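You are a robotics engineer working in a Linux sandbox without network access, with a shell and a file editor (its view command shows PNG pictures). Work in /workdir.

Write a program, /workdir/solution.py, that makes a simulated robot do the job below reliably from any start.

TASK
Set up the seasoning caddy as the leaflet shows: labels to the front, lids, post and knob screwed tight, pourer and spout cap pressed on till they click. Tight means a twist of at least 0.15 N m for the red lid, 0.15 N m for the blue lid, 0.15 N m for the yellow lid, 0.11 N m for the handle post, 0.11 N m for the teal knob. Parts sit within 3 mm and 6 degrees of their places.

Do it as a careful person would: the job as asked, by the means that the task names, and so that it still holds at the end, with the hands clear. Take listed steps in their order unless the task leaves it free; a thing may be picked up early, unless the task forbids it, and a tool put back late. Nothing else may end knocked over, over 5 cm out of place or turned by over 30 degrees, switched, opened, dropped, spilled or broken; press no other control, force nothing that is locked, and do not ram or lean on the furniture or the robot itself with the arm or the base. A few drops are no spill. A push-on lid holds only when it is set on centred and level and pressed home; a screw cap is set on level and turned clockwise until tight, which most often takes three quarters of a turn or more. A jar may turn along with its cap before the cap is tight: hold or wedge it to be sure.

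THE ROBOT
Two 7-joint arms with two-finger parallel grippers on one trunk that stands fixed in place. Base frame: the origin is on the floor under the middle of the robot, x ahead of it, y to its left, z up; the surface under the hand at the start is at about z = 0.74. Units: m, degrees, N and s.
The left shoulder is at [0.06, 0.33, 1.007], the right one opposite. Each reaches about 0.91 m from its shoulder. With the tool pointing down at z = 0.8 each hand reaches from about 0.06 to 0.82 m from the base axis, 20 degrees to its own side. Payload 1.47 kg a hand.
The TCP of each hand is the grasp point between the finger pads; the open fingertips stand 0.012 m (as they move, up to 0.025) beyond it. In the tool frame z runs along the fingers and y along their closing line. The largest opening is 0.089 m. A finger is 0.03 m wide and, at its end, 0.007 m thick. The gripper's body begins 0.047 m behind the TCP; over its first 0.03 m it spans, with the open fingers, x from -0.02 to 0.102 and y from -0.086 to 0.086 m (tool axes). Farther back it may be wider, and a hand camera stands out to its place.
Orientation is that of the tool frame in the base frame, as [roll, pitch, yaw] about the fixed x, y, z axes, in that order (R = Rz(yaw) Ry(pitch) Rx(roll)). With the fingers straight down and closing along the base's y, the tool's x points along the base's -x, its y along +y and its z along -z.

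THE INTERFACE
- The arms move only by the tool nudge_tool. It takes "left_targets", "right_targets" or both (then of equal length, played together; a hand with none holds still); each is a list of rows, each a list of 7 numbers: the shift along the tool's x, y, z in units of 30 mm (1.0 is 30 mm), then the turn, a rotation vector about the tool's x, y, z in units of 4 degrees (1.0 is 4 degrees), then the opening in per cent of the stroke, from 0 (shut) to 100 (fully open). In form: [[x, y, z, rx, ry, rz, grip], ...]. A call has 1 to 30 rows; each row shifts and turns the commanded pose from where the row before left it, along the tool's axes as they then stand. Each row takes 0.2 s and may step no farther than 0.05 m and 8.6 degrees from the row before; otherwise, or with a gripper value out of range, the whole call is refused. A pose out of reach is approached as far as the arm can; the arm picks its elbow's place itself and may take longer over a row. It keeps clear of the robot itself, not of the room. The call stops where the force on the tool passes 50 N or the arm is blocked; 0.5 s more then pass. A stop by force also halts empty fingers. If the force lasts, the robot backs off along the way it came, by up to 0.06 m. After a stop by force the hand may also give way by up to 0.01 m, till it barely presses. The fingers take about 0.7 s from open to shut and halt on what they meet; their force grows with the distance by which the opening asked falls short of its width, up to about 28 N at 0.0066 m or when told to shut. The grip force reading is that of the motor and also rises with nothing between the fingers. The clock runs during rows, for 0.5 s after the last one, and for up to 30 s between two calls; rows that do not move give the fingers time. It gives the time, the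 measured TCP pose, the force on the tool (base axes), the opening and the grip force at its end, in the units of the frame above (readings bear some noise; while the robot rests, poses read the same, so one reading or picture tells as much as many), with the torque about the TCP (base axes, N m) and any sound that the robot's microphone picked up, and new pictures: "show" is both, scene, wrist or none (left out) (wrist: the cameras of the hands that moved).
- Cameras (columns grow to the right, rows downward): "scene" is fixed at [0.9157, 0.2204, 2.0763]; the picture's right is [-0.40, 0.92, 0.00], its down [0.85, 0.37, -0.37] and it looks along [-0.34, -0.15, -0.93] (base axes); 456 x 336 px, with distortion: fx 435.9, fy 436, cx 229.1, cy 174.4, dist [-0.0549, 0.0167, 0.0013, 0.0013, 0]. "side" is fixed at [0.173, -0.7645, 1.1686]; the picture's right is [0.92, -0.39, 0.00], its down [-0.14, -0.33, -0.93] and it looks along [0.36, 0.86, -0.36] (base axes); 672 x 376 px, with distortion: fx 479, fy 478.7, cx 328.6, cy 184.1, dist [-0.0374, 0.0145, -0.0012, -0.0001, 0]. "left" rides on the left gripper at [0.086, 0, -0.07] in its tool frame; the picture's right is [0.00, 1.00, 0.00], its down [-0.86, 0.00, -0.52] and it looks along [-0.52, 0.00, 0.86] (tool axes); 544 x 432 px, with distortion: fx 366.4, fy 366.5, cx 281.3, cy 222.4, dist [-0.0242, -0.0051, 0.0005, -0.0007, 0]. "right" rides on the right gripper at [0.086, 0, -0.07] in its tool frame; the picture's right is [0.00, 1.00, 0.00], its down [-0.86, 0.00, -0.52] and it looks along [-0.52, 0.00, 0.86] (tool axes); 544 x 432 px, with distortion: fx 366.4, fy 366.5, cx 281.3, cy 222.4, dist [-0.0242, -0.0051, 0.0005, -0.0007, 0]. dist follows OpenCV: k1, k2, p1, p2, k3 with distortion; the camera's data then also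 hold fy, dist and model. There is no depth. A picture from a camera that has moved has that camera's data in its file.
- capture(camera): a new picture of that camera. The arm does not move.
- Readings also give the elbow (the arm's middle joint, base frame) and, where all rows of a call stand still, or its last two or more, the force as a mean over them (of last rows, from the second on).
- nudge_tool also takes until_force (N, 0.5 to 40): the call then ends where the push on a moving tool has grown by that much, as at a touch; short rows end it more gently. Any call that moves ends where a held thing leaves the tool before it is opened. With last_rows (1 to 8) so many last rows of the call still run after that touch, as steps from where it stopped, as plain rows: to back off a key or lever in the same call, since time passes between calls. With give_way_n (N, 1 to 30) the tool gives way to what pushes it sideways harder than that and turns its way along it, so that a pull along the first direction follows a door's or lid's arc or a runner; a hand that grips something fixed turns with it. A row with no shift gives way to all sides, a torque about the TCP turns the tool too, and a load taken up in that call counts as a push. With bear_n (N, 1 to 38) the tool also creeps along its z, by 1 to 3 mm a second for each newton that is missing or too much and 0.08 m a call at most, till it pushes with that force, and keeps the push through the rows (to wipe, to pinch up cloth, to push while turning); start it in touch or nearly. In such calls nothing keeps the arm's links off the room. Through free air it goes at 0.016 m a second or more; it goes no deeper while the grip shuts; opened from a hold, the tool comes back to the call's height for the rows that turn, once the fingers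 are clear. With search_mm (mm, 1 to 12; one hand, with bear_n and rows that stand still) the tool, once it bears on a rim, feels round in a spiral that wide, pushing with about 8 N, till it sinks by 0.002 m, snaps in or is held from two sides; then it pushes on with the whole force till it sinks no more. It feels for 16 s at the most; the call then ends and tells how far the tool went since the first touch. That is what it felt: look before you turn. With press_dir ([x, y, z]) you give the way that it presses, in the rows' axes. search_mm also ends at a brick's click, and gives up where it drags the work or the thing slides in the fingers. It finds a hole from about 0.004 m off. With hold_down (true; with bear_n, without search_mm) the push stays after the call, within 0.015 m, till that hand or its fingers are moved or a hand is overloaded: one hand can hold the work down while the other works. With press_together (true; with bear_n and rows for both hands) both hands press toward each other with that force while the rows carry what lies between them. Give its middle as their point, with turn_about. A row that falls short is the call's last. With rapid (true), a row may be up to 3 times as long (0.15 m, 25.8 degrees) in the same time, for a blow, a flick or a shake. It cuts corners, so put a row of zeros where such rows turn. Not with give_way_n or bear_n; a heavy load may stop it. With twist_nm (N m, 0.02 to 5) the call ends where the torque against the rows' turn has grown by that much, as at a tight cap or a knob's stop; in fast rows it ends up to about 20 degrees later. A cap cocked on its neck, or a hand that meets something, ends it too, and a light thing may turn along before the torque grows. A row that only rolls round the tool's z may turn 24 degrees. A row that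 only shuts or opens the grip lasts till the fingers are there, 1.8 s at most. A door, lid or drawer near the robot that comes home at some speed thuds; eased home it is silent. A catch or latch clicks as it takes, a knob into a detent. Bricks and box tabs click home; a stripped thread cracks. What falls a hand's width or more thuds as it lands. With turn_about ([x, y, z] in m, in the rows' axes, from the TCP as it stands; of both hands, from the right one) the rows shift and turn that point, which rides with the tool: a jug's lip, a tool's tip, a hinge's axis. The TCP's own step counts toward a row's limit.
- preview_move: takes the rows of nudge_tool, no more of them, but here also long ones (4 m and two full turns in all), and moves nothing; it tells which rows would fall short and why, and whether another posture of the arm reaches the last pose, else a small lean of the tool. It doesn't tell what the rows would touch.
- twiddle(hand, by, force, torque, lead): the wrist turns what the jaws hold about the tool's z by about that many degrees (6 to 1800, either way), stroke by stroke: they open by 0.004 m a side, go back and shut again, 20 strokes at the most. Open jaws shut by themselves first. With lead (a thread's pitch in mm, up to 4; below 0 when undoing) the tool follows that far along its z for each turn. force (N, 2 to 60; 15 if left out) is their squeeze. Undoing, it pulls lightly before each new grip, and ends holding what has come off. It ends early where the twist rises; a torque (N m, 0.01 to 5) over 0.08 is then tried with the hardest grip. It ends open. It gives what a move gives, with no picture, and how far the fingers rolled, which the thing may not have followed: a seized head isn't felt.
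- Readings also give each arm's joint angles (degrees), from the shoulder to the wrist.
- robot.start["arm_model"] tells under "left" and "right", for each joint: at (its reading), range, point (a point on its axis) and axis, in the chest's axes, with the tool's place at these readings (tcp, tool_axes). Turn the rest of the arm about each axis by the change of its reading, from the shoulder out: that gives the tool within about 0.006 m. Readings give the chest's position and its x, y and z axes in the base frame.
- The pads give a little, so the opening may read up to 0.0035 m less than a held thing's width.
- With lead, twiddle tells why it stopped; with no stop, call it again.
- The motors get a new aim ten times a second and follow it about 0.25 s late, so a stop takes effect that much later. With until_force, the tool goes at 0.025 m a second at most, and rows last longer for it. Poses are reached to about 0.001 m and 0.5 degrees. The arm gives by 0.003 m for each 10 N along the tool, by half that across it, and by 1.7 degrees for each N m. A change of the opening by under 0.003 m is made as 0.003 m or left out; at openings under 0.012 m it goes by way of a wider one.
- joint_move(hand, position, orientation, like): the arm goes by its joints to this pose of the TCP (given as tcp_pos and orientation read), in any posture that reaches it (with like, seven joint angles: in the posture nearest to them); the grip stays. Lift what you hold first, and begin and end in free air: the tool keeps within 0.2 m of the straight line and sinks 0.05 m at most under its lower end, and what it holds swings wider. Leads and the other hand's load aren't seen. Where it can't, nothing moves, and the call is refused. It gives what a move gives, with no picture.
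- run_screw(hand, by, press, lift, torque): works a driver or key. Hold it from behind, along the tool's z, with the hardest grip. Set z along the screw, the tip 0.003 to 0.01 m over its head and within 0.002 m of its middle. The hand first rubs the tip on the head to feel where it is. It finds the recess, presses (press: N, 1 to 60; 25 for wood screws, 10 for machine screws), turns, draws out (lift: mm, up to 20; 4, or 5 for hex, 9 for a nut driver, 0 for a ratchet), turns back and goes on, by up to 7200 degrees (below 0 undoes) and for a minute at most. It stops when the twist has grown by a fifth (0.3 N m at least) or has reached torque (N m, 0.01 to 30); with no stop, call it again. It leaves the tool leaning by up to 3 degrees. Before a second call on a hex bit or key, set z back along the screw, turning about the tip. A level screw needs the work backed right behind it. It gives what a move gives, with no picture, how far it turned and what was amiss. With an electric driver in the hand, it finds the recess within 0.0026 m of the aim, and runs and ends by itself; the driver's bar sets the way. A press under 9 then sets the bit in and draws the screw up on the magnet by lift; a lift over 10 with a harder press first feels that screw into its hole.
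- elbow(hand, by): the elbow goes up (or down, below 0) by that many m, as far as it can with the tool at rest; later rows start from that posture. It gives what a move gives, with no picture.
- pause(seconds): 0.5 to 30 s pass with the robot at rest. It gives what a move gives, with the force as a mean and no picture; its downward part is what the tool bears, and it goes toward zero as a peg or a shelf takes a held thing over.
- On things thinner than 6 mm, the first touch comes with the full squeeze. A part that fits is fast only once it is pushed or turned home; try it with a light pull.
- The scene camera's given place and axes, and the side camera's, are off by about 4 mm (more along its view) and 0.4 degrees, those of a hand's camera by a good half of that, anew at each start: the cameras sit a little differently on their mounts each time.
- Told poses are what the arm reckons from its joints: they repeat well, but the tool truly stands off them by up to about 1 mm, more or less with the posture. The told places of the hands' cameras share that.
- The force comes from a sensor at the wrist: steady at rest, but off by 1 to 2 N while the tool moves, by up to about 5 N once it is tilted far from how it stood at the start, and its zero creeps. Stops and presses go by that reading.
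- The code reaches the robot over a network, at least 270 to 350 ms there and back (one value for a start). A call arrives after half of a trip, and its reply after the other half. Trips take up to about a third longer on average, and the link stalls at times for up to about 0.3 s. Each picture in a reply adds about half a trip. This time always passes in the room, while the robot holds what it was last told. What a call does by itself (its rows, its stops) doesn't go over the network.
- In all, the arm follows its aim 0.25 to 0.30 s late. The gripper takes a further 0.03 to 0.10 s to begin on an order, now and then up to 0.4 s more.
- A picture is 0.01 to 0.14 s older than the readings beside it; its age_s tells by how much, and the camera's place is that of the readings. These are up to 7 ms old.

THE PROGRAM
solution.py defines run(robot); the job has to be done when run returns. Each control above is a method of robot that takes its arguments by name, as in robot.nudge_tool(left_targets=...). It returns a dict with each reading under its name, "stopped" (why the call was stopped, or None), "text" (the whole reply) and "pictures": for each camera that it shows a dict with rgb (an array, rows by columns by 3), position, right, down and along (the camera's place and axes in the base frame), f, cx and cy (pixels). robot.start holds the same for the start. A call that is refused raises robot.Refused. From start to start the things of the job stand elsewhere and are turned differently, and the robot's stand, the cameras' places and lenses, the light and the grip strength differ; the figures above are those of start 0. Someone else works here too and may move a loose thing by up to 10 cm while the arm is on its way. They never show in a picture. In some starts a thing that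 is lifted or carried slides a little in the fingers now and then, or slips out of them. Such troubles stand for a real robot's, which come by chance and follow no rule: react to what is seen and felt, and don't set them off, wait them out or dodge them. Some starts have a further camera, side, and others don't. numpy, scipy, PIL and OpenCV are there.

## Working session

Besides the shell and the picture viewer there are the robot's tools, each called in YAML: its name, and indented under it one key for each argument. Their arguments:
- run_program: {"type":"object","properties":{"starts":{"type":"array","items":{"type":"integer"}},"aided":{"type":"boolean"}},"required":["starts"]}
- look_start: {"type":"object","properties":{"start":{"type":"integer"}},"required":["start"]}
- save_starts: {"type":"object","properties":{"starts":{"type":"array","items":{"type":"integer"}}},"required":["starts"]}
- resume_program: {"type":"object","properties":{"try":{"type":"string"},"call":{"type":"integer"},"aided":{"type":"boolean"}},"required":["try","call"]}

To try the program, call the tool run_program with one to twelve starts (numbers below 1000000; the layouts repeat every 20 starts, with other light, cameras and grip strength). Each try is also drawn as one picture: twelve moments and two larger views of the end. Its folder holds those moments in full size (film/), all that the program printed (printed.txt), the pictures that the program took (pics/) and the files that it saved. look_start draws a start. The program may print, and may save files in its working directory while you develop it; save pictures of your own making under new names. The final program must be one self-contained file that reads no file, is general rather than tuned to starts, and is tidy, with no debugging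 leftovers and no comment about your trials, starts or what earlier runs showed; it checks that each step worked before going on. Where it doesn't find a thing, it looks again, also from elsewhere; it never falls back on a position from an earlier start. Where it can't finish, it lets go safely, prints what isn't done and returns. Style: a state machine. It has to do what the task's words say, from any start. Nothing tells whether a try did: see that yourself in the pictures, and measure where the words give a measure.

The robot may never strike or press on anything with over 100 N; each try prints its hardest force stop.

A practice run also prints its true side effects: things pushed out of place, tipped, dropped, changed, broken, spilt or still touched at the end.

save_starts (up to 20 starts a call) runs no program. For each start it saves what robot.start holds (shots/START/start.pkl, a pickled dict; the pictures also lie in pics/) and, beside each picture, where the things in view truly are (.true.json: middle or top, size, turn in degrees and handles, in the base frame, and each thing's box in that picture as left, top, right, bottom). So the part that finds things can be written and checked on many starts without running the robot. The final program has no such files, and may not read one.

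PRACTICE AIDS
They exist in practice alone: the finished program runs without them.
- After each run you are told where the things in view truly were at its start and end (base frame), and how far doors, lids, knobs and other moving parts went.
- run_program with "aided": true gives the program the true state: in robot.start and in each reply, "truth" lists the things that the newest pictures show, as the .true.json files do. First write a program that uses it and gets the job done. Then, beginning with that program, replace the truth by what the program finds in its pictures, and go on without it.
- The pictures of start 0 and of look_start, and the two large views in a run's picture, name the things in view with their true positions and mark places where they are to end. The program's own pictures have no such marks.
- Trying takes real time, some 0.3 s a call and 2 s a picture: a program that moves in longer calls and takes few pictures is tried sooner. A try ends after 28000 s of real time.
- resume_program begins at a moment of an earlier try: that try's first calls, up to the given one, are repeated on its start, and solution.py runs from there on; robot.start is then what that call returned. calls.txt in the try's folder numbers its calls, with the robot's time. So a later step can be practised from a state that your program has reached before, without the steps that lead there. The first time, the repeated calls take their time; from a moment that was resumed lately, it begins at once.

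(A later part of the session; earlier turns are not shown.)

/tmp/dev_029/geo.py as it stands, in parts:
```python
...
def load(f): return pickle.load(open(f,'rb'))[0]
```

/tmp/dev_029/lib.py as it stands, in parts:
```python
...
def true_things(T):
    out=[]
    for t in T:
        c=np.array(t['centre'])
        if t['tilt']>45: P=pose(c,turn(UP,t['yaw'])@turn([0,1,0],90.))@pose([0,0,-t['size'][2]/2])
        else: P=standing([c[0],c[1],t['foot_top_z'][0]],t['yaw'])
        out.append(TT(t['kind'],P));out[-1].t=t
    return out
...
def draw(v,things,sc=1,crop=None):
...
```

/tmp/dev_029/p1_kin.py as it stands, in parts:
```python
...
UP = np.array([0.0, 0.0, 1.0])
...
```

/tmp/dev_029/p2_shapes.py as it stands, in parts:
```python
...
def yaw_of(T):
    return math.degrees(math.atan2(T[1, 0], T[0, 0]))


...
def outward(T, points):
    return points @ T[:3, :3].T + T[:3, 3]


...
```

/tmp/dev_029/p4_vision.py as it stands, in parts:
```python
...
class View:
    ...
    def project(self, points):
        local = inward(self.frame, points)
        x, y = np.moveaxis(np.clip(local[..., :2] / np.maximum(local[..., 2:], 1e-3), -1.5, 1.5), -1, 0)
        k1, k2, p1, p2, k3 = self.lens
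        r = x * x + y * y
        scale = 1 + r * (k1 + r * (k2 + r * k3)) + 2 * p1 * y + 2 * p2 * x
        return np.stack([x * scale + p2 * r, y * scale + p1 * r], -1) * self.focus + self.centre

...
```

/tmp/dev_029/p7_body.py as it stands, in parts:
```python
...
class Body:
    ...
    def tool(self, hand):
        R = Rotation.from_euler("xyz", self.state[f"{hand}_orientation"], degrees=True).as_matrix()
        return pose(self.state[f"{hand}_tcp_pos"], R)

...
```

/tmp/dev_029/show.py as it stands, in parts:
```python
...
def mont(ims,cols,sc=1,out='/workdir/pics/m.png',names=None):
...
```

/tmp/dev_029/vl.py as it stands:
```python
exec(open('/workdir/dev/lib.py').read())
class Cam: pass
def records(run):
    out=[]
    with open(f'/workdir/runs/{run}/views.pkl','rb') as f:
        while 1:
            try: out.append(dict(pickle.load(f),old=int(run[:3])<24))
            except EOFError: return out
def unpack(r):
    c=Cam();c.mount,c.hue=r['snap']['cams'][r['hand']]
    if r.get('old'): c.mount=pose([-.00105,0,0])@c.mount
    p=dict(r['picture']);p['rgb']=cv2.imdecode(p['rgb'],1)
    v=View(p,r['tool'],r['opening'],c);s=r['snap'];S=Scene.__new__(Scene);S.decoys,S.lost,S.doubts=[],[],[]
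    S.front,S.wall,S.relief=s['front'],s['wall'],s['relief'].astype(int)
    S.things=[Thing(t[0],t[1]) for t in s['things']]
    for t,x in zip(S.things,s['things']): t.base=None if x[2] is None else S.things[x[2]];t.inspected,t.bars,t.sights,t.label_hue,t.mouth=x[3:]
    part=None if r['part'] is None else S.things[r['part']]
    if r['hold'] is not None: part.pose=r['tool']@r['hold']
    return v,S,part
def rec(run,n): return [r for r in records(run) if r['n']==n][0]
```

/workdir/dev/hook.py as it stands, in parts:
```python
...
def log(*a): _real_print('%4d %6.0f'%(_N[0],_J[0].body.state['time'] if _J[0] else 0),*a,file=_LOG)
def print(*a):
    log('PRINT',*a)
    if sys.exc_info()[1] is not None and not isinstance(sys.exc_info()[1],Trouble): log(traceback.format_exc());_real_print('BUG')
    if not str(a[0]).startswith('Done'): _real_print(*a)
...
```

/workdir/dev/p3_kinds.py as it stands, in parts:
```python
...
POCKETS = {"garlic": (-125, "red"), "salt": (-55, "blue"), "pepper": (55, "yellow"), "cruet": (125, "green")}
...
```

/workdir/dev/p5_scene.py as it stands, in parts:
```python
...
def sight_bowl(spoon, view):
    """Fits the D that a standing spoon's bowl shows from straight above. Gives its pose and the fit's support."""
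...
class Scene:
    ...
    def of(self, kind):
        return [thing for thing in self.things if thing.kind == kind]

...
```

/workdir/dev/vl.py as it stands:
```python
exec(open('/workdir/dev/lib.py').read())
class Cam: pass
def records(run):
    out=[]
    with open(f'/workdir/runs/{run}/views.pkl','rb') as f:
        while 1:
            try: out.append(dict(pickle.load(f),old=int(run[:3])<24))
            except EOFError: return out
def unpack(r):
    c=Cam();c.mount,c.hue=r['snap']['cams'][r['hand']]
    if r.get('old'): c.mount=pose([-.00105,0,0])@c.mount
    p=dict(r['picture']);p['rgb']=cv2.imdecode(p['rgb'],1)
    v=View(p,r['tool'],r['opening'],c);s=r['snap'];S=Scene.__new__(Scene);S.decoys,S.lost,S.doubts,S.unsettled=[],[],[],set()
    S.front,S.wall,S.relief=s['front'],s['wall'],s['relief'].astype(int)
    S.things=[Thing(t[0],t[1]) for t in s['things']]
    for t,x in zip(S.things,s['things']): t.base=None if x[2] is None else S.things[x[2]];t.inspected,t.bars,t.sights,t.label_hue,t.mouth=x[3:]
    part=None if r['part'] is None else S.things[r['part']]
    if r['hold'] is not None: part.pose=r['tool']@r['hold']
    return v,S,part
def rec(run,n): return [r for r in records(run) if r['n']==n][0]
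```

```bash
cd /workdir; n=$(grep -n "DROPPED salt" runs/030_start68/log.txt | head -1 | cut -d: -f1); sed -n "$n,\$p" runs/030_start68/log.txt | grep -v "MISS" | head -70 | cut -c1-175
```

```text
 116    241 DROPPED salt [0.503 0.274 0.958]
 116    241 PRINT Trouble in 'carry': test drop
 116    241 recover salt left
 118    244 choose salt left
 118    244 search salt left
 131    266     refit caddy 0.60 shown 1.65 moved [-0.2  0. ] err [-0.2  0.1 -0.3] tilt 0.0/0.0 dyaw -0.0
 131    266 choose salt left
 131    266 inspect cruet left
 131    266 plan cruet left
 131    266 approach cruet left tilt 0 yaw 18 q [  6.  -1.  -5. 129.  -0.  52.  19.]
 135    275     refit caddy 0.54 shown 0.43 moved [-0.4 -0.4] err [-0.6 -0.3 -0.3] tilt 0.0/0.0 dyaw -0.2
 135    275     refit cruet 0.51 shown 0.27 moved [-0.4  0.1] err [-0.8 -0.   0. ] tilt 0.0/0.0 dyaw 0.5
 137    279     refit caddy 0.44 shown 0.23 moved [ 0.5 -0.2] err [-0.1 -0.5 -0.3] tilt 0.0/0.0 dyaw -0.0
 137    279     refit cruet 0.48 shown 0.27 moved [ 0.3 -0.3] err [-0.5 -0.3  0. ] tilt 0.0/0.0 dyaw 0.7
 137    279     refit cruet 0.48 shown 0.27 moved [0. 0.] err [-0.5 -0.3  0. ] tilt 0.0/0.0 dyaw 0.7
 139    285     nudge_tool {'until_force': 4.0}  [] z 0.8129 op 0.0640 F [0. 0. 0.] Mz 0.00
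 139    285 grasp cruet left
 143    292     hold off 0.0 x -0.1 z 72.9 err [-0.4  0.1 -0.1] tilt 0.1/0.0 dyaw 0.7
 143    292 carry cruet left
 147    300 seat cruet left tilt 0 yaw -98 q [ 43.  20.  -2. 108.   1.  53. -57.]
 148    301     hold off 0.0 x -0.1 z 72.9 err [0.6 0.4 0.7] tilt 0.2/0.0 dyaw 0.0
 148    301     refit caddy 0.54 shown 0.15 moved [0.6 0.9] err [ 0.6  0.4 -0.3] tilt 0.0/0.0 dyaw -0.0
 148    301     refit garlic 0.23 shown 0.26 moved [0. 0.] err [  2.5 -11.6  -0.4] tilt 90.0/90.0 dyaw -0.2
 150    308     nudge_tool {'until_force': 5} stopped in row 20 (left hand): the force on the tool changed by as muc [] z 0.8228 op 0.0460 F [ 0.  0. -2.] Mz 0.01
 150    308 settle cruet left
 152    311 check cruet left
 153    312     refit caddy 0.62 shown 0.53 moved [ 0. -0.] err [ 0.6  0.3 -0.3] tilt 0.0/0.0 dyaw -0.2
 153    312     refit cruet 0.53 shown 0.27 moved [0.4 0.1] err [0.2 0.7 0. ] tilt 0.0/0.0 dyaw 1.4
 153    312 tick_off cruet left
 153    312 PRINT Done: cruet on the caddy.
 153    312 choose  left
 153    312 inspect pepper left
 153    312 plan pepper left
 153    312 approach pepper left tilt 0 yaw 163 q [-13. -22.   3. 155.   2.  47. 153.]
 157    322     refit caddy 0.70 shown 0.25 moved [-0.1 -1.2] err [ 0.5 -0.9 -0.3] tilt 0.0/0.0 dyaw -0.5
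 157    322     refit pepper 0.70 shown 0.66 moved [ 1.  -0.6] err [ 0.6 -0.4 -0.3] tilt 0.0/0.0 dyaw -0.7
 157    322     refit salt 0.24 shown 0.27 moved [0. 0.] err [132.4  69.8 -30.4] tilt 90.0/90.0 dyaw 44.4
 159    326     refit pepper 0.54 shown 0.60 moved [-0.5  0.1] err [ 0.1 -0.2 -0.3] tilt 0.0/0.0 dyaw -0.5
 159    326     refit pepper 0.54 shown 0.60 moved [0. 0.] err [ 0.1 -0.2 -0.3] tilt 0.0/0.0 dyaw -0.6
 161    332     nudge_tool {'until_force': 4.0}  [] z 0.8039 op 0.0644 F [-0.  0.  0.] Mz 0.00
 161    332 grasp pepper left
 165    338     hold off 0.0 x 0.2 z 64.0 err [-0.2  0.1 -0.3] tilt 0.0/0.0 dyaw 0.4
 165    338 carry pepper left
 168    347 seat pepper left tilt 0 yaw -99 q [ 35.  14.   0. 117.  -0.  49. -63.]
 169    348     hold off 0.0 x 0.2 z 64.0 err [ 0.1 -0.1 -0.1] tilt 0.2/0.0 dyaw -0.1
 169    348     refit caddy 0.68 shown 0.22 moved [0.1 1.5] err [ 0.6  0.6 -0.3] tilt 0.0/0.0 dyaw 0.0
 171    355     nudge_tool {'until_force': 5} stopped in row 20 (left hand): the force on the tool changed by as muc [] z 0.8142 op 0.0460 F [ 0.  0. -2.] Mz -0.01
 171    355 settle pepper left
 173    358 check pepper left
 174    359     refit caddy 0.59 shown 0.49 moved [-0.1 -0.4] err [ 0.5  0.2 -0.3] tilt 0.0/0.0 dyaw -0.1
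 174    359     refit pepper 0.61 shown 0.59 moved [ 0.7 -0.1] err [ 0.5 -0.3 -0.3] tilt 0.0/0.0 dyaw -0.8
 174    359 tick_off pepper left
 174    359 PRINT Done: pepper on the caddy.
 174    359 choose  left
 174    359 inspect garlic left
 177    366     joint_move {}  ['miss 12'] z 0.9701 op 0.0888 F [0. 0. 0.] Mz -0.03
 179    370     reorient garlic 1 0.60 axis 103 err [ 0.4 -2.9 -0.4] tilt 90.0/90.0 dyaw -0.2 [-167.0]
 183    379     reorient garlic 2 0.42 axis 13 err [  3.4 -19.2  -0.4] tilt 90.0/90.0 dyaw -0.4 [-167.0]
 183    379 plan garlic left
 195    433     refit caddy 0.62 shown 0.86 moved [ 0.1 -0.2] err [ 0.6  0.  -0.3] tilt 0.0/0.0 dyaw -0.1
 195    433     refit garlic 0.37 shown 0.24 moved [-0.2  1. ] err [  3.3 -18.4  -0.4] tilt 90.0/90.0 dyaw -0.6
 195    433 PRINT Trouble in 'plan': no way to take the garlic to its place
 195    433 recover garlic left
 196    436 choose garlic left
 196    436 inspect salt left
 201    445     reorient salt 1 0.49 axis -67 err [155.   61.2 -30.4] tilt 90.0/90.0 dyaw -30.3 [-127.0]
 205    457     reorient salt 2 0.36 axis -66 err [147.8  58.  -30.4] tilt 90.0/90.0 dyaw -29.5 [-127.0]
 209    467     refit caddy 0.41 shown 0.13 moved [-1.6  0.7] err [-1.   0.7 -0.3] tilt 0.0/0.0 dyaw -0.8
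 209    467     refit salt 0.14 shown 0.46 moved [0. 0.] err [147.8  58.  -30.4] tilt 90.0/90.0 dyaw -29.5
 214    475 choose salt left
```

```bash
cd /workdir; export OMP_NUM_THREADS=1 OPENBLAS_NUM_THREADS=1; cat > /tmp/a.py <<'E'
exec(open('/workdir/dev/vl.py').read())
r=rec('030_start67',897);v,S,p=unpack(r)
T,s=sight_bowl(p,v);print(s,yaw_of(T),yaw_of(p.pose),(T-p.pose)[:3,3]*1e3,v.eye-outward(p.pose,.1*UP))
tr=[t for t in r['truth'] if t['kind']=='spoon'][0];print(tr['centre'],tr['yaw'],tr['tilt'],p.middle)
c=v.project(outward(p.pose,.1*UP))
im=np.clip(v.image,0,255).astype(np.uint8)
big=cv2.resize(cv2.getRectSubPix(im,(140,140),(float(c[0]),float(c[1]))),None,fx=4,fy=4,interpolation=cv2.INTER_CUBIC)
mont([im,big],2)
E
python3 /tmp/a.py
```

```text
0.2608627226147137 79.53324104632358 -99.7660369899043 [ 2.5  -3.38  0.  ] [-0.   -0.    0.15]
[0.563, -0.01, 0.827] -100.0 4 [ 0.56 -0.01  0.83]
```

View /workdir/pics/m.png

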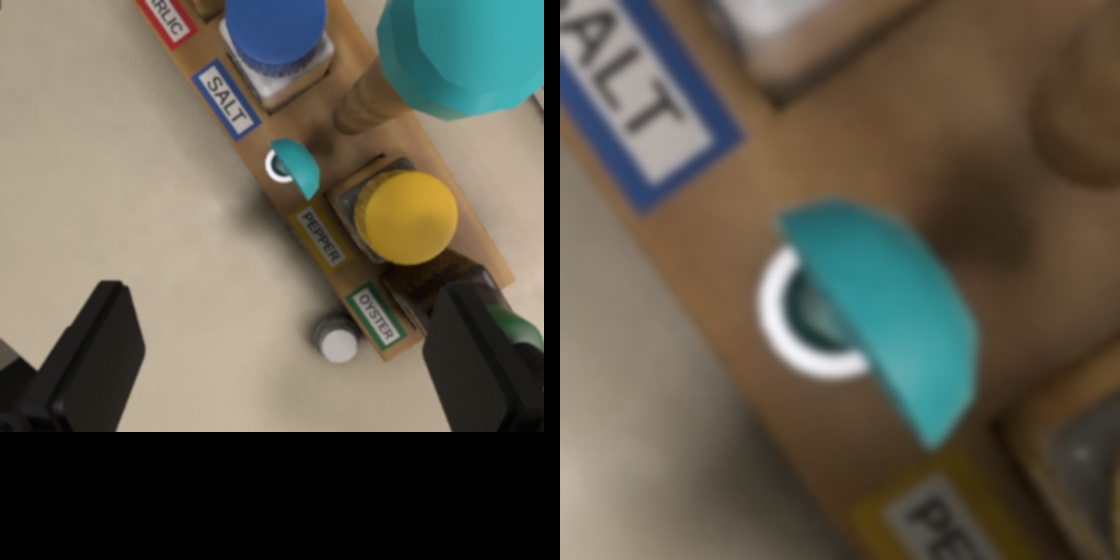

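```bash
cd /workdir; n=$(grep -n "fell short" runs/030_start68/log.txt | head -1 | cut -d: -f1); sed -n "$((n-12)),$((n+26))p" runs/030_start68/log.txt | cut -c1-200; grep -n "passed its limit" runs/030_start68/calls.txt | head -3 | cut -c1-300
```

```text
 228    506     MISS [-0.4 -0.2 -1.2]
 232    516     reorient salt 1 0.28 axis 178 err [209.7 -38.4 -30.4] tilt 90.0/90.0 dyaw 35.1 [-127.0]
 236    527     reorient salt 2 0.31 axis -92 err [216.9 -35.7 -30.4] tilt 90.0/90.0 dyaw 34.8 [-127.0]
 240    537     refit salt 0.24 shown 0.44 moved [0. 0.] err [216.9 -35.7 -30.4] tilt 90.0/90.0 dyaw 34.8
 244    546     refit salt 0.30 shown 0.52 moved [4.3 3.1] err [221.1 -32.6 -30.4] tilt 90.0/90.0 dyaw 34.6
 244    546 plan garlic left
 244    546 approach garlic left tilt 30 yaw -92 q [ 26.  63.  -6.  44. -23.  84. -66.]
 248    555     refit caddy 0.51 shown 0.20 moved [0.1 1. ] err [-0.1  0.6 -0.3] tilt 0.0/0.0 dyaw -0.2
 248    555     refit garlic 0.10 shown 0.14 moved [0. 0.] err [137.1 135.4  -0.4] tilt 90.0/90.0 dyaw -15.4
 249    559     MISS [ 2.2 -2.9  6.9]
 250    560     MISS [ 2.8 -3.   5.9]
 251    561     MISS [ 5.4 -3.3  9.6]
 251    561 PRINT Trouble in 'approach': the hand fell short of its aim
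 251    561 recover garlic left
 252    563     MISS [ -2.9   1.  -31.9]
 253    564     MISS [-7.   7.4 -7.6]
 254    566     MISS [1.4 0.1 0.6]
 254    566 choose garlic left
 254    566 inspect garlic left
 255    569     MISS [-1.1 -0.5  0.4]
 260    576     refit garlic 0.13 shown 0.44 moved [0. 0.] err [137.1 135.4  -0.4] tilt 90.0/90.0 dyaw -15.4
 260    576 choose garlic left
 260    576 search garlic left
 272    597     refit caddy 0.65 shown 0.18 moved [-0.  -0.5] err [-0.1  0.2 -0.3] tilt 0.0/0.0 dyaw -0.6
 272    597     refit salt 0.04 shown 0.74 moved [0. 0.] err [  87.3 -186.4  -30.4] tilt 90.0/90.0 dyaw -40.6
 272    597 choose garlic left
 272    597 search garlic left
 284    625     refit caddy 0.61 shown 0.86 moved [ 0.7 -0.5] err [ 0.6 -0.3 -0.3] tilt 0.0/0.0 dyaw -0.2
 284    625     refit garlic 0.47 shown 0.25 moved [-2.   5.3] err [ 1.2 -5.7 -0.4] tilt 90.0/90.0 dyaw 0.3
 284    625 choose garlic left
 284    625 inspect garlic left
 287    634     MISS [ 0.3 -0.5 -1.1]
 289    636     reorient garlic 1 0.70 axis 103 err [ 0.6  0.5 -0.4] tilt 90.0/90.0 dyaw -0.2 [-167.0]
 292    645     MISS [ 0.4  1.2 -0.7]
 294    647     reorient garlic 2 0.51 axis 102 err [-0.1  1.6 -0.4] tilt 90.0/90.0 dyaw -0.5 [-167.0]
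 298    658     refit caddy 0.72 shown 0.28 moved [-0.2 -1.1] err [ 0.3 -1.4 -0.3] tilt 0.0/0.0 dyaw -0.2
 298    658     refit knob 0.84 shown 0.29 moved [-1.3 -3. ] err [-1.1 -1.4 -0.1] tilt 0.0/0.0 dyaw 0.0
 298    658     refit garlic 0.58 shown 0.47 moved [ 0.6 -2.6] err [ 0.3 -1.1 -0.4] tilt 90.0/90.0 dyaw -0.3
 302    666     refit blue lid 0.86 shown 0.15 moved [-3.1 -2.1] err [-3.9 -1.2 -0.8] tilt 0.0/0.0 dyaw 0.0
```

View /workdir/runs/030_start68/film.png

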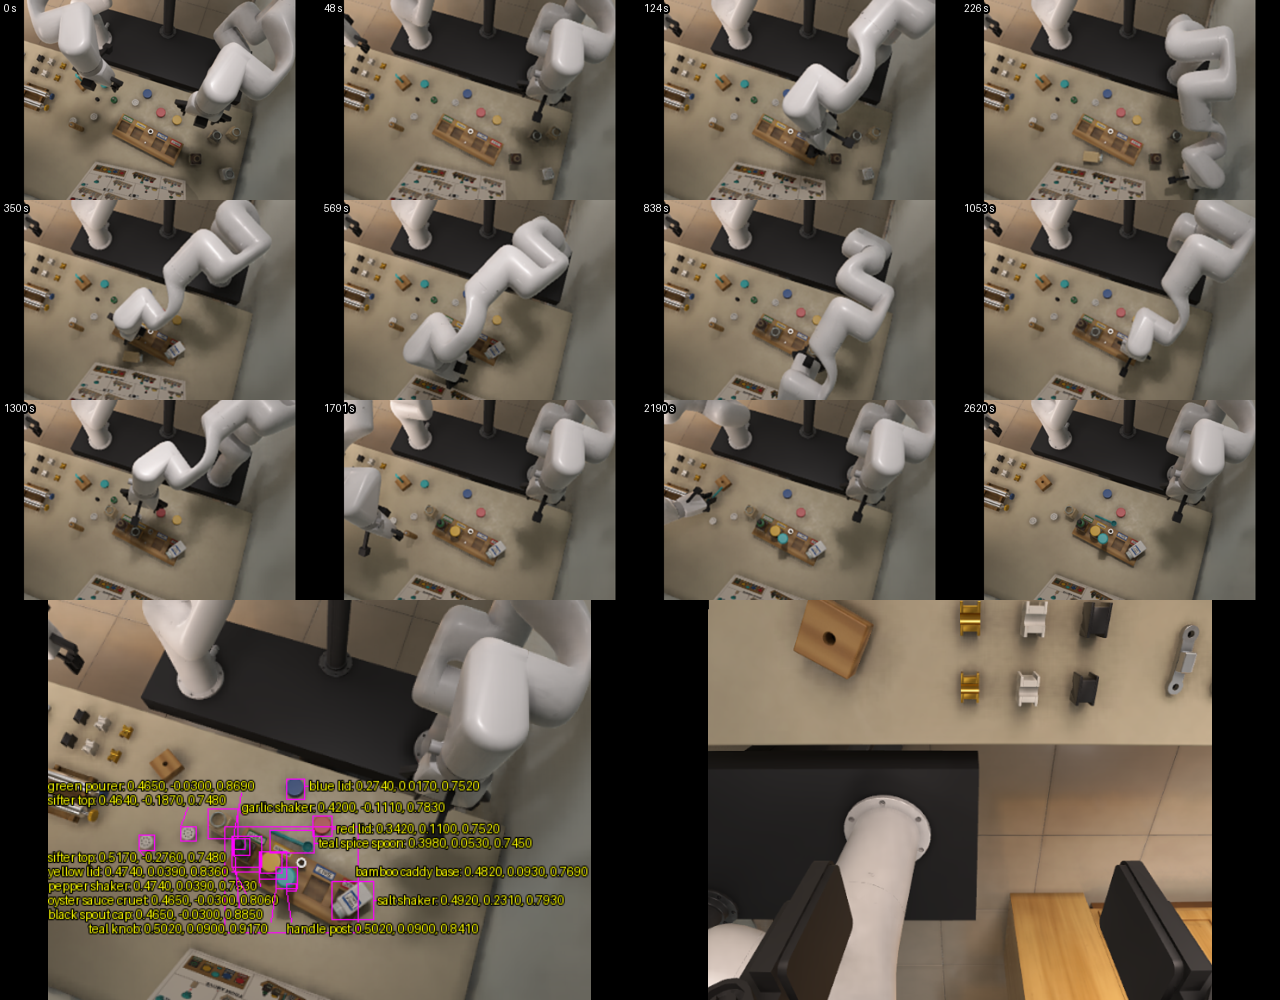

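```bash
cd /workdir; export OMP_NUM_THREADS=1 OPENBLAS_NUM_THREADS=1; grep -n -B3 "nudge_tool.*passed its" runs/030_start68/log.txt | head -8 | cut -c1-220; cat > /tmp/a.py <<'E'
exec(open('/workdir/dev/vl.py').read())
R=records('030_start68');ims=[]
for r in R:
    if r['n'] in (232,236,240) or 395<r['n']<425:
        v,S,p=unpack(r);s=S.of('salt')
        print(r['n'],r['state'],v.tool[:3,3],s and s[0].middle)
        if len(ims)<6: ims.append(draw(v,s))
mont(ims,3)
E
python3 /tmp/a.py
```

```text
172- 326    722 inspect salt right
173- 332    736     MISS [-1.1  0.2 -0.9]
174- 334    738     reorient salt 1 0.47 axis 90 err [240.   92.2 -30.4] tilt 90.0/90.0 dyaw 37.0 [-127.0]
175: 337    747     nudge_tool {} stopped in row 10 (left hand): the force on the tool passed its limit  [] z 0.8872 op 0.0884 F [-3. -0.  2.] Mz -0.05
--
180- 339    750 inspect salt right
181- 343    757     reorient salt 1 0.49 axis 90 err [240.   82.4 -30.4] tilt 90.0/90.0 dyaw 37.1 [-127.0]
182- 344    762     MISS [ 1.  -0.8 -0.1]
232 inspect [0.68 0.24 0.81] [0.64 0.2  0.76]
236 inspect [0.67 0.19 0.87] [0.71 0.19 0.76]
240 inspect [0.65 0.12 0.93] [0.71 0.19 0.76]
400 seat [0.51 0.22 0.87] [0.74 0.31 0.76]
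404 seat [0.51 0.21 0.87] [0.74 0.31 0.76]
407 feel_in [0.51 0.22 0.87] [0.74 0.31 0.76]
414 set_down [ 0.6  -0.02  0.84] [0.74 0.31 0.76]
418 set_down [ 0.6  -0.02  0.89] [0.74 0.31 0.76]
423 inspect [0.7  0.34 0.86] [0.74 0.31 0.76]
```

View /workdir/pics/m.png

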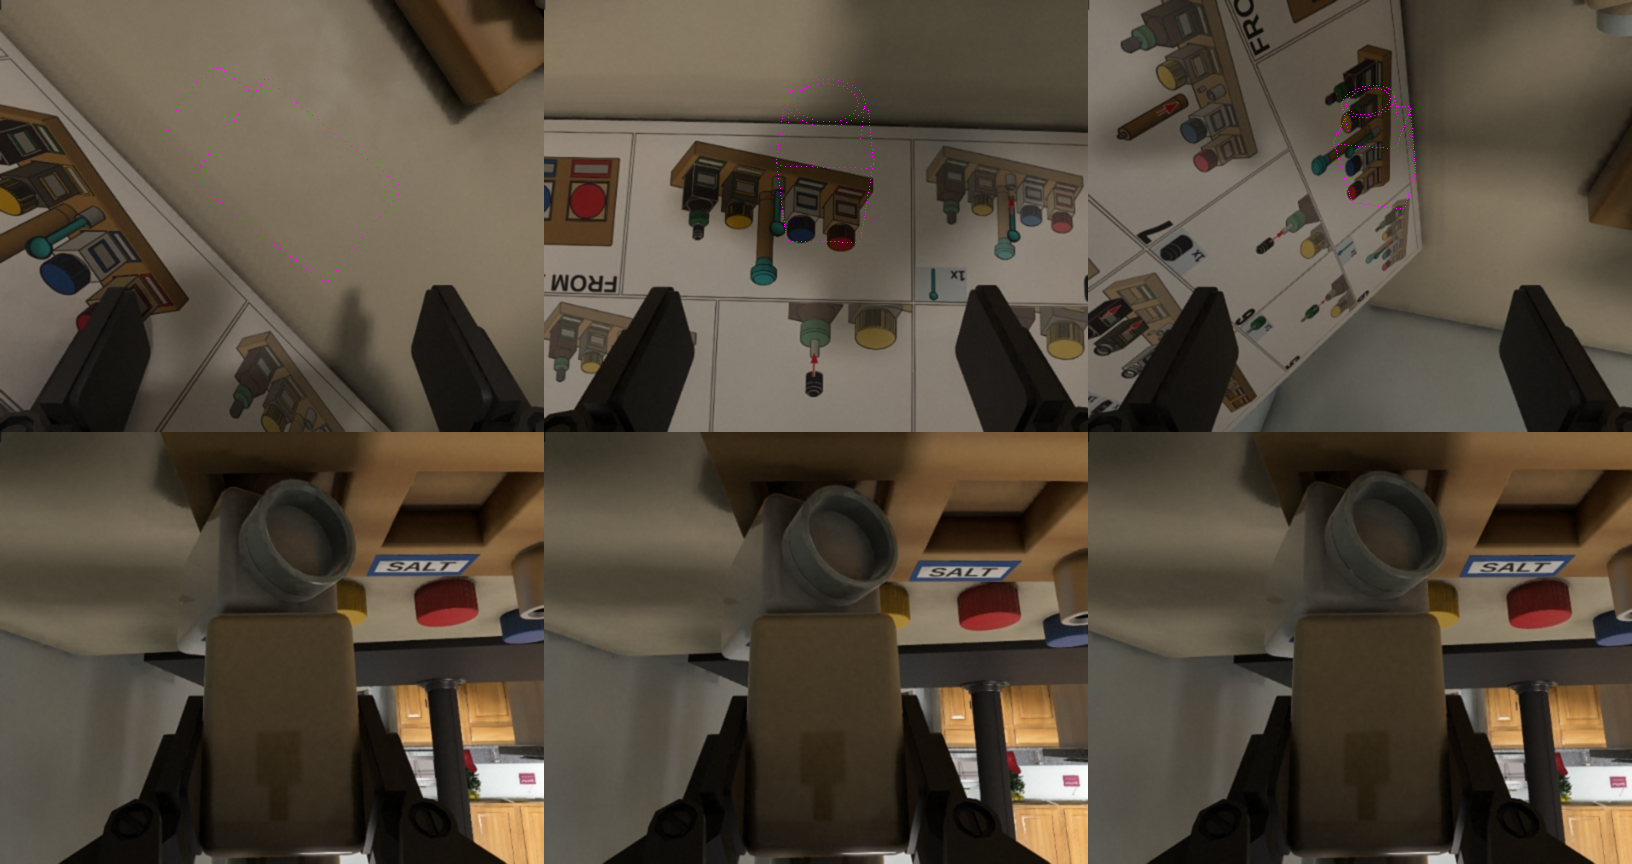

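```bash
cd /workdir; export OMP_NUM_THREADS=1 OPENBLAS_NUM_THREADS=1; cat > dev/drops.py <<'E'
exec(open('/workdir/dev/vl.py').read())
import re
for d in sorted(glob.glob('/workdir/runs/%s*'%sys.argv[1])):
    run=os.path.basename(d);R=records(run);L=open(d+'/log.txt').read().splitlines()
    for i,l in enumerate(L):
        m=re.match(r'\s*(\d+)\s+\d+ DROPPED ([a-z ]+) \[(.*)\]',l)
        if not m: continue
        n,k,p=int(m[1]),m[2],np.array(m[3].split(),float)
        before=[t['centre'] for r in R if r['n']<n for t in r['truth'] if t['kind']==k and t['foot_top_z'][0]<.83 and k=='sifter' and r['n']>n-60]
        c=[(r['n'],t) for r in R if r['n']>n for t in r['truth'] if t['kind']==k and not any(np.linalg.norm(np.subtract(t['centre'],b))<.002 for b in before) and (k!='sifter' or t['centre'][2]<.8)]
        ro=[x for x in L[i:] if 'reorient '+k in x][:2]
        t=c[0][1] if c else None
        print(run[-2:],n,k,'h%.2f'%(p[2]-.74),t and 'off %.0f z %.3f tilt %.0f'%(1e3*np.linalg.norm((t['centre']-p)[:2]),t['centre'][2],t['tilt']),'|',' ; '.join(re.sub(r' +',' ',re.sub(r'.*reorient [a-z ]+ \d (\S+) axis \S+ err (\[.*?\]) tilt (\S+).*',r'\1 \2 \3',x)) for x in ro))
E
python3 dev/drops.py 030
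```

```text
60 382 pourer h0.17 off 20 z 0.759 tilt 0 | 0.60 [ 0.6 -0.6 0. ] 0.0/0.0 ; 0.50 [ 0.1 -0.7 0. ] 0.0/0.0
60 561 spoon h0.15 off 55 z 0.745 tilt 89 | 0.88 [ 2. -1.1 0.1] 90.0/89.0 ; 0.67 [17.5 -7.2 0.1] 90.0/89.0
61 76 pepper h0.12 off 78 z 0.763 tilt 90 | 0.28 [ 1. 0.4 -0.4] 90.0/90.0 ; 0.33 [-2. 0.3 -0.4] 90.0/90.0
61 175 garlic h0.15 off 27 z 0.763 tilt 90 | 0.65 [ 1.6 0.5 -0.4] 90.0/90.0 ; 0.41 [ -6. -10.6 -0.4] 90.0/90.0
61 679 cap h0.19 off 27 z 0.781 tilt 180 | 0.04 [-235. 78.9 -30. ] 180.0/180.0 ; 0.47 [-239.8 36.3 -32.3] 90.0/180.0
61 1090 post h0.16 off 78 z 0.753 tilt 90 | 0.78 [ 0.2 12.2 -0.6] 90.0/90.0 ; 0.74 [ 0.3 12.4 -0.6] 90.0/90.0
61 1335 knob h0.25 off 20 z 0.759 tilt 66 | 0.43 [-2. 1. 1.3] 90.0/66.0 ; 0.41 [-2. 1. 1.3] 90.0/66.0
61 1485 spoon h0.22 off 45 z 0.745 tilt 89 | 0.76 [0.1 2.4 0.1] 90.0/89.0 ; 0.66 [0. 2.5 0.1] 90.0/89.0
62 226 sifter h0.15 off 88 z 0.748 tilt 0 | 0.99 [ 0.5 -0.2 0.5] 0.0/0.0 ; 0.82 [-0.5 0.4 0.5] 0.0/0.0
62 293 blue lid h0.15 off 23 z 0.762 tilt 90 | 0.64 [ 0.3 0.1 -0.1] 90.0/90.0 ; 0.53 [ 0.8 -0.4 -0.1] 90.0/90.0
62 325 red lid h0.15 off 84 z 0.752 tilt 180 | 0.69 [ 0. 0.1 -0.8] 0.0/180.0 ; 0.69 [-0.3 -0.3 -0.8] 180.0/180.0
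62 1147 cap h0.05 off 3 z 0.749 tilt 90 | 0.77 [ 0.5 0.6 -0.3] 90.0/90.0 ; 0.65 [ 0.1 2.5 -0.3] 90.0/90.0
62 1251 knob h0.24 off 74 z 0.757 tilt 180 | 0.42 [ 3.7 -3.1 -0.1] 0.0/180.0 ; 0.69 [ 0.5 -0.1 -0.1] 180.0/180.0
62 1418 spoon h0.20 off 81 z 0.746 tilt 90 | 0.80 [-20.7 -7.2 -0.9] 90.0/90.0 ; 0.62 [ 2.4 0.8 -0.9] 90.0/90.0
63 195 sifter h0.14 off 80 z 0.748 tilt 0 | 0.99 [0.6 0.7 0.5] 0.0/0.0 ; 0.99 [0.6 0.7 0.5] 0.0/0.0
63 235 sifter h0.14 off 129 z 0.748 tilt 0 | 0.99 [0.4 0.8 0.5] 0.0/0.0 ; 0.79 [-0.6 0.2 0.5] 0.0/0.0
63 553 knob h0.23 off 112 z 0.757 tilt 180 | 0.74 [-0.3 0.2 -0.1] 180.0/180.0 ; 0.69 [-0.3 0.3 -0.1] 180.0/180.0
63 727 spoon h0.16 off 116 z 0.746 tilt 90 | 0.83 [ 1.3 0.1 -0.9] 90.0/90.0 ; 0.80 [-0.7 0.1 -0.9] 90.0/90.0
64 97 cruet h0.19 off 119 z 0.763 tilt 90 | 0.44 [ 0.3 1.4 -0.5] 90.0/90.0 ; 0.39 [ 0.3 0.8 -0.5] 90.0/90.0
64 211 salt h0.12 off 27 z 0.781 tilt 58 | 0.56 [ 1.3 6.6 -18.4] 90.0/58.0 ; 0.40 [ 2.3 3. -18.4] 90.0/58.0
64 504 sifter h0.14 off 17 z 0.749 tilt 180 | 0.37 [-2.8 2.9 8.5] 90.0/180.0 ; 0.39 [-12. 4. 8.5] 90.0/180.0
64 664 blue lid h0.15 off 277 z 0.762 tilt 90 | 0.66 [ 0.3 1.2 -0.1] 90.0/90.0 ; 0.51 [ 0.6 0.6 -0.1] 90.0/90.0
64 874 pourer h0.17 off 49 z 0.752 tilt 120 | 0.31 [-1.3 -6.8 7. ] 0.0/120.0 ; 0.28 [-1.6 -7.8 7. ] 0.0/120.0
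65 162 sifter h0.14 off 100 z 0.748 tilt 0 | 1.00 [-1.3 -0.6 0.5] 0.0/0.0 ; 0.71 [-2.1 -0.1 0.5] 0.0/0.0
65 388 pourer h0.17 off 28 z 0.759 tilt 0 | 0.66 [ 0.6 -0.7 0. ] 0.0/0.0 ; 0.51 [ 0.5 -0.6 0. ] 0.0/0.0
66 122 pepper h0.12 off 3 z 0.783 tilt 0 | 0.70 [-0. 0.5 -0.3] 0.0/0.0 ; 0.57 [-0.1 0.4 -0.3] 0.0/0.0
66 245 sifter h0.13 off 213 z 0.749 tilt 180 | 0.20 [23.4 -2.8 8.5] 90.0/180.0 ; 0.33 [16.4 0.7 8.5] 90.0/180.0
66 357 blue lid h0.15 off 85 z 0.752 tilt 180 | 0.81 [ 0.3 0.7 -0.8] 0.0/180.0 ; 0.74 [ 0.1 0.6 -0.8] 180.0/180.0
66 652 cap h0.20 off 28 z 0.749 tilt 90 | 0.77 [ 1.5 -0.1 -0.3] 90.0/90.0 ; 0.50 [-2.4 -1.2 -0.3] 90.0/90.0
66 749 post h0.16 off 0 z 0.811 tilt 0 | 0.80 [-0.2 -0.1 -0. ] 0.0/0.0 ; 0.78 [-0.2 0.4 -0. ] 0.0/0.0
66 906 spoon h0.15 off 66 z 0.746 tilt 90 | 0.81 [-1.5 -0.2 -0.9] 90.0/90.0 ; 0.63 [ 3.3 1.1 -0.9] 90.0/90.0
67 77 pepper h0.14 off 16 z 0.783 tilt 0 | 0.81 [ 0.5 0.7 -0.3] 0.0/0.0 ; 0.58 [ 0.4 0.6 -0.3] 0.0/0.0
67 230 garlic h0.15 off 98 z 0.763 tilt 90 | 0.67 [-0.2 -0.9 -0.4] 90.0/90.0 ; 0.55 [-0.2 -0.6 -0.4] 90.0/90.0
67 346 sifter h0.17 off 25 z 0.749 tilt 180 | 0.32 [-3. 4.9 8.5] 90.0/180.0 ; 0.31 [-4.3 8.9 8.5] 90.0/180.0
68 77 garlic h0.18 off 160 z 0.763 tilt 90 | 0.60 [ 0.4 -2.9 -0.4] 90.0/90.0 ; 0.42 [ 3.4 -19.2 -0.4] 90.0/90.0
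68 116 salt h0.22 off 49 z 0.793 tilt 90 | 0.49 [155. 61.2 -30.4] 90.0/90.0 ; 0.36 [147.8 58. -30.4] 90.0/90.0
68 576 sifter h0.14 off 38 z 0.748 tilt 0 | 0.96 [0.4 0.9 0.5] 0.0/0.0 ; 0.69 [-0.3 0.1 0.5] 0.0/0.0
68 768 post h0.21 off 1 z 0.811 tilt 0 | 0.84 [-0.3 -0.8 -0. ] 0.0/0.0 ; 0.79 [-0.4 -0.6 -0. ] 0.0/0.0
68 877 spoon h0.23 off 63 z 0.761 tilt 108 | 0.83 [ 1.6 -1.8 3.3] 110.0/108.0 ; 0.75 [ 4. -3.2 3.3] 110.0/108.0
69 81 garlic h0.19 off 117 z 0.763 tilt 90 | 0.29 [-31.7 14.1 -0.4] 90.0/90.0 ; 0.38 [-7. -0.8 -0.4] 90.0/90.0
69 546 knob h0.23 off 84 z 0.757 tilt 180 | 0.41 [-1.5 1.5 -0.1] 0.0/180.0 ; 0.64 [-0.9 0.3 -0.1] 180.0/180.0
69 708 spoon h0.16 off 75 z 0.745 tilt 89 | 0.87 [1.2 0.3 0.1] 90.0/89.0 ; 0.62 [-2. 0. 0.1] 90.0/89.0
70 302 sifter h0.16 off 96 z 0.748 tilt 0 | 0.96 [-0.3 -0.1 0.5] 0.0/0.0 ; 0.81 [-0.6 0.3 0.5] 0.0/0.0
70 470 yellow lid h0.18 off 29 z 0.752 tilt 0 | 0.80 [ 0.3 1.2 -0.8] 0.0/0.0 ; 0.76 [ 0.3 1.1 -0.8] 0.0/0.0
70 545 pourer h0.17 off 251 z 0.740 tilt 88 | 0.44 [16.6 15.4 15.7] 90.0/88.0 ; 0.31 [18. 14.6 15.7] 90.0/88.0
79 173 garlic h0.19 off 106 z 0.763 tilt 90 | 0.59 [ 0.3 -0.2 -0.4] 90.0/90.0 ; 0.59 [ 0.4 -0.3 -0.4] 90.0/90.0
79 316 sifter h0.16 off 91 z 0.749 tilt 180 | 0.36 [0.5 4.1 8.5] 90.0/180.0 ; 0.33 [1.7 0.8 8.5] 90.0/180.0
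79 476 blue lid h0.15 off 10 z 0.752 tilt 0 | 0.89 [-0.5 -0.7 -0.8] 0.0/0.0 ; 0.59 [-0.9 -0.5 -0.8] 180.0/0.0
79 550 red lid h0.15 off 6 z 0.752 tilt 0 | 0.78 [ 0.1 -0.8 -0.8] 0.0/0.0 ; 0.67 [ 0.1 -0.7 -0.8] 0.0/0.0
79 774 knob h0.22 off 71 z 0.757 tilt 180 | 0.40 [ 2.6 -3.4 -0.1] 0.0/180.0 ; 0.69 [-0. -0.3 -0.1] 180.0/180.0
79 944 spoon h0.21 off 47 z 0.748 tilt 87 | 0.76 [ -4.5 -32.5 -2.9] 90.0/87.0 ; 0.68 [ -2.6 -14.5 -2.9] 90.0/87.0
```

```bash
cd /workdir; export OMP_NUM_THREADS=1 OPENBLAS_NUM_THREADS=1; cat > dev/dropset.py <<'E'
# collects the close views taken of each dropped thing -> data/drops_RUN.pkl
exec(open('/workdir/dev/vl.py').read())
import re
out=[]
for d in sorted(glob.glob('/workdir/runs/%s*'%sys.argv[1])):
    run=os.path.basename(d);R=records(run);by={r['n']:r for r in R};L=open(d+'/log.txt').read().splitlines();seen={}
    ro=[(int(m[1]),m[2],int(m[3])) for m in (re.match(r'\s*(\d+)\s+\d+\s+reorient ([a-z ]+) (\d) ',l) for l in L) if m]
    for (n1,k1,c1),(n2,k2,c2) in zip(ro,ro[1:]):
        if c1==1 and c2==2 and k1==k2:
            v,S,p=unpack(by[n1]);c=[t for t in by[n1]['truth']+by[n2]['truth'] if t['kind']==k1 and np.linalg.norm((t['centre']-p.middle)[:2])<.05]
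            if not c: continue
            key=(k1,*np.round(c[0]['centre'],2));seen[key]=seen.get(key,0)+1
            if seen[key]<=2: out.append((run,k1,by[n1],by[n2],c[0]))
pickle.dump(out,open('/workdir/data/drops_%s.pkl'%sys.argv[1],'wb'));print(len(out))
E
python3 dev/dropset.py 030; cat > /tmp/a.py <<'E'
exec(open('/workdir/dev/vl.py').read())
D=pickle.load(open('/workdir/data/drops_030.pkl','rb'));ims=[];names=[];got={}
print(D[0][4])
for run,k,a,b,t in D:
    key=(k.split()[-1],round(t['tilt']/15))
    if k in POCKETS or k=='cap' or (t['tilt']<10) or got.get(key,0)>=1+(k in('sifter','spoon')): continue
    got[key]=got.get(key,0)+1
    for r in (a,b):
        v,S,p=unpack(r);c=v.project(np.array(t['centre']));s=300 if k in('spoon','post') else 150
        ims.append(cv2.resize(cv2.getRectSubPix(np.clip(v.image,0,255).astype(np.uint8),(s,s),(float(c[0]),float(c[1]))),(240,240),interpolation=cv2.INTER_CUBIC));names.append('%s %s %d'%(run[-2:],k,t['tilt']))
mont(ims,6,names=names)
E
python3 /tmp/a.py; sed -n 1,159p dev/p1_kin.py | grep -n "BALLS" ; sed -n '/BALLS = /,/^$/p' dev/p1_kin.py
```

```text
76
{'name': 'green pourer', 'centre': [0.611, -0.191, 0.759], 'size': [0.032, 0.032, 0.038], 'yaw': 53.0, 'tilt': 0, 'foot_top_z': [0.74, 0.778], 'kind': 'pourer'}
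59:    BALLS = np.array([
101:        link = self.BALLS[:, 0].astype(int) - 1
102:        return np.einsum("nkij,kj->nki", R[:, link], self.shoulder + self.BALLS[:, 1:4]) + t[:, link]
    BALLS = np.array([
        (2, 0, -.07, 0, .055), (2, 0, -.07, .11, .055), (2, 0, 0, .13, .055), (3, 0, 0, .21, .05),
        (3, .0525, 0, .293, .052), (4, .0525, .07, .293, .048), (4, .13, .07, .37, .048),
        (4, .13, 0, .37, .048), (4, .21, 0, .37, .046), (5, .27, .03, .37, .035), (5, .33, .07, .37, .03),
        (5, .395, .065, .37, .043), (6, .395, 0, .37, .045), (6, .471, 0, .39, .043), (6, .471, 0, .33, .04)])
```

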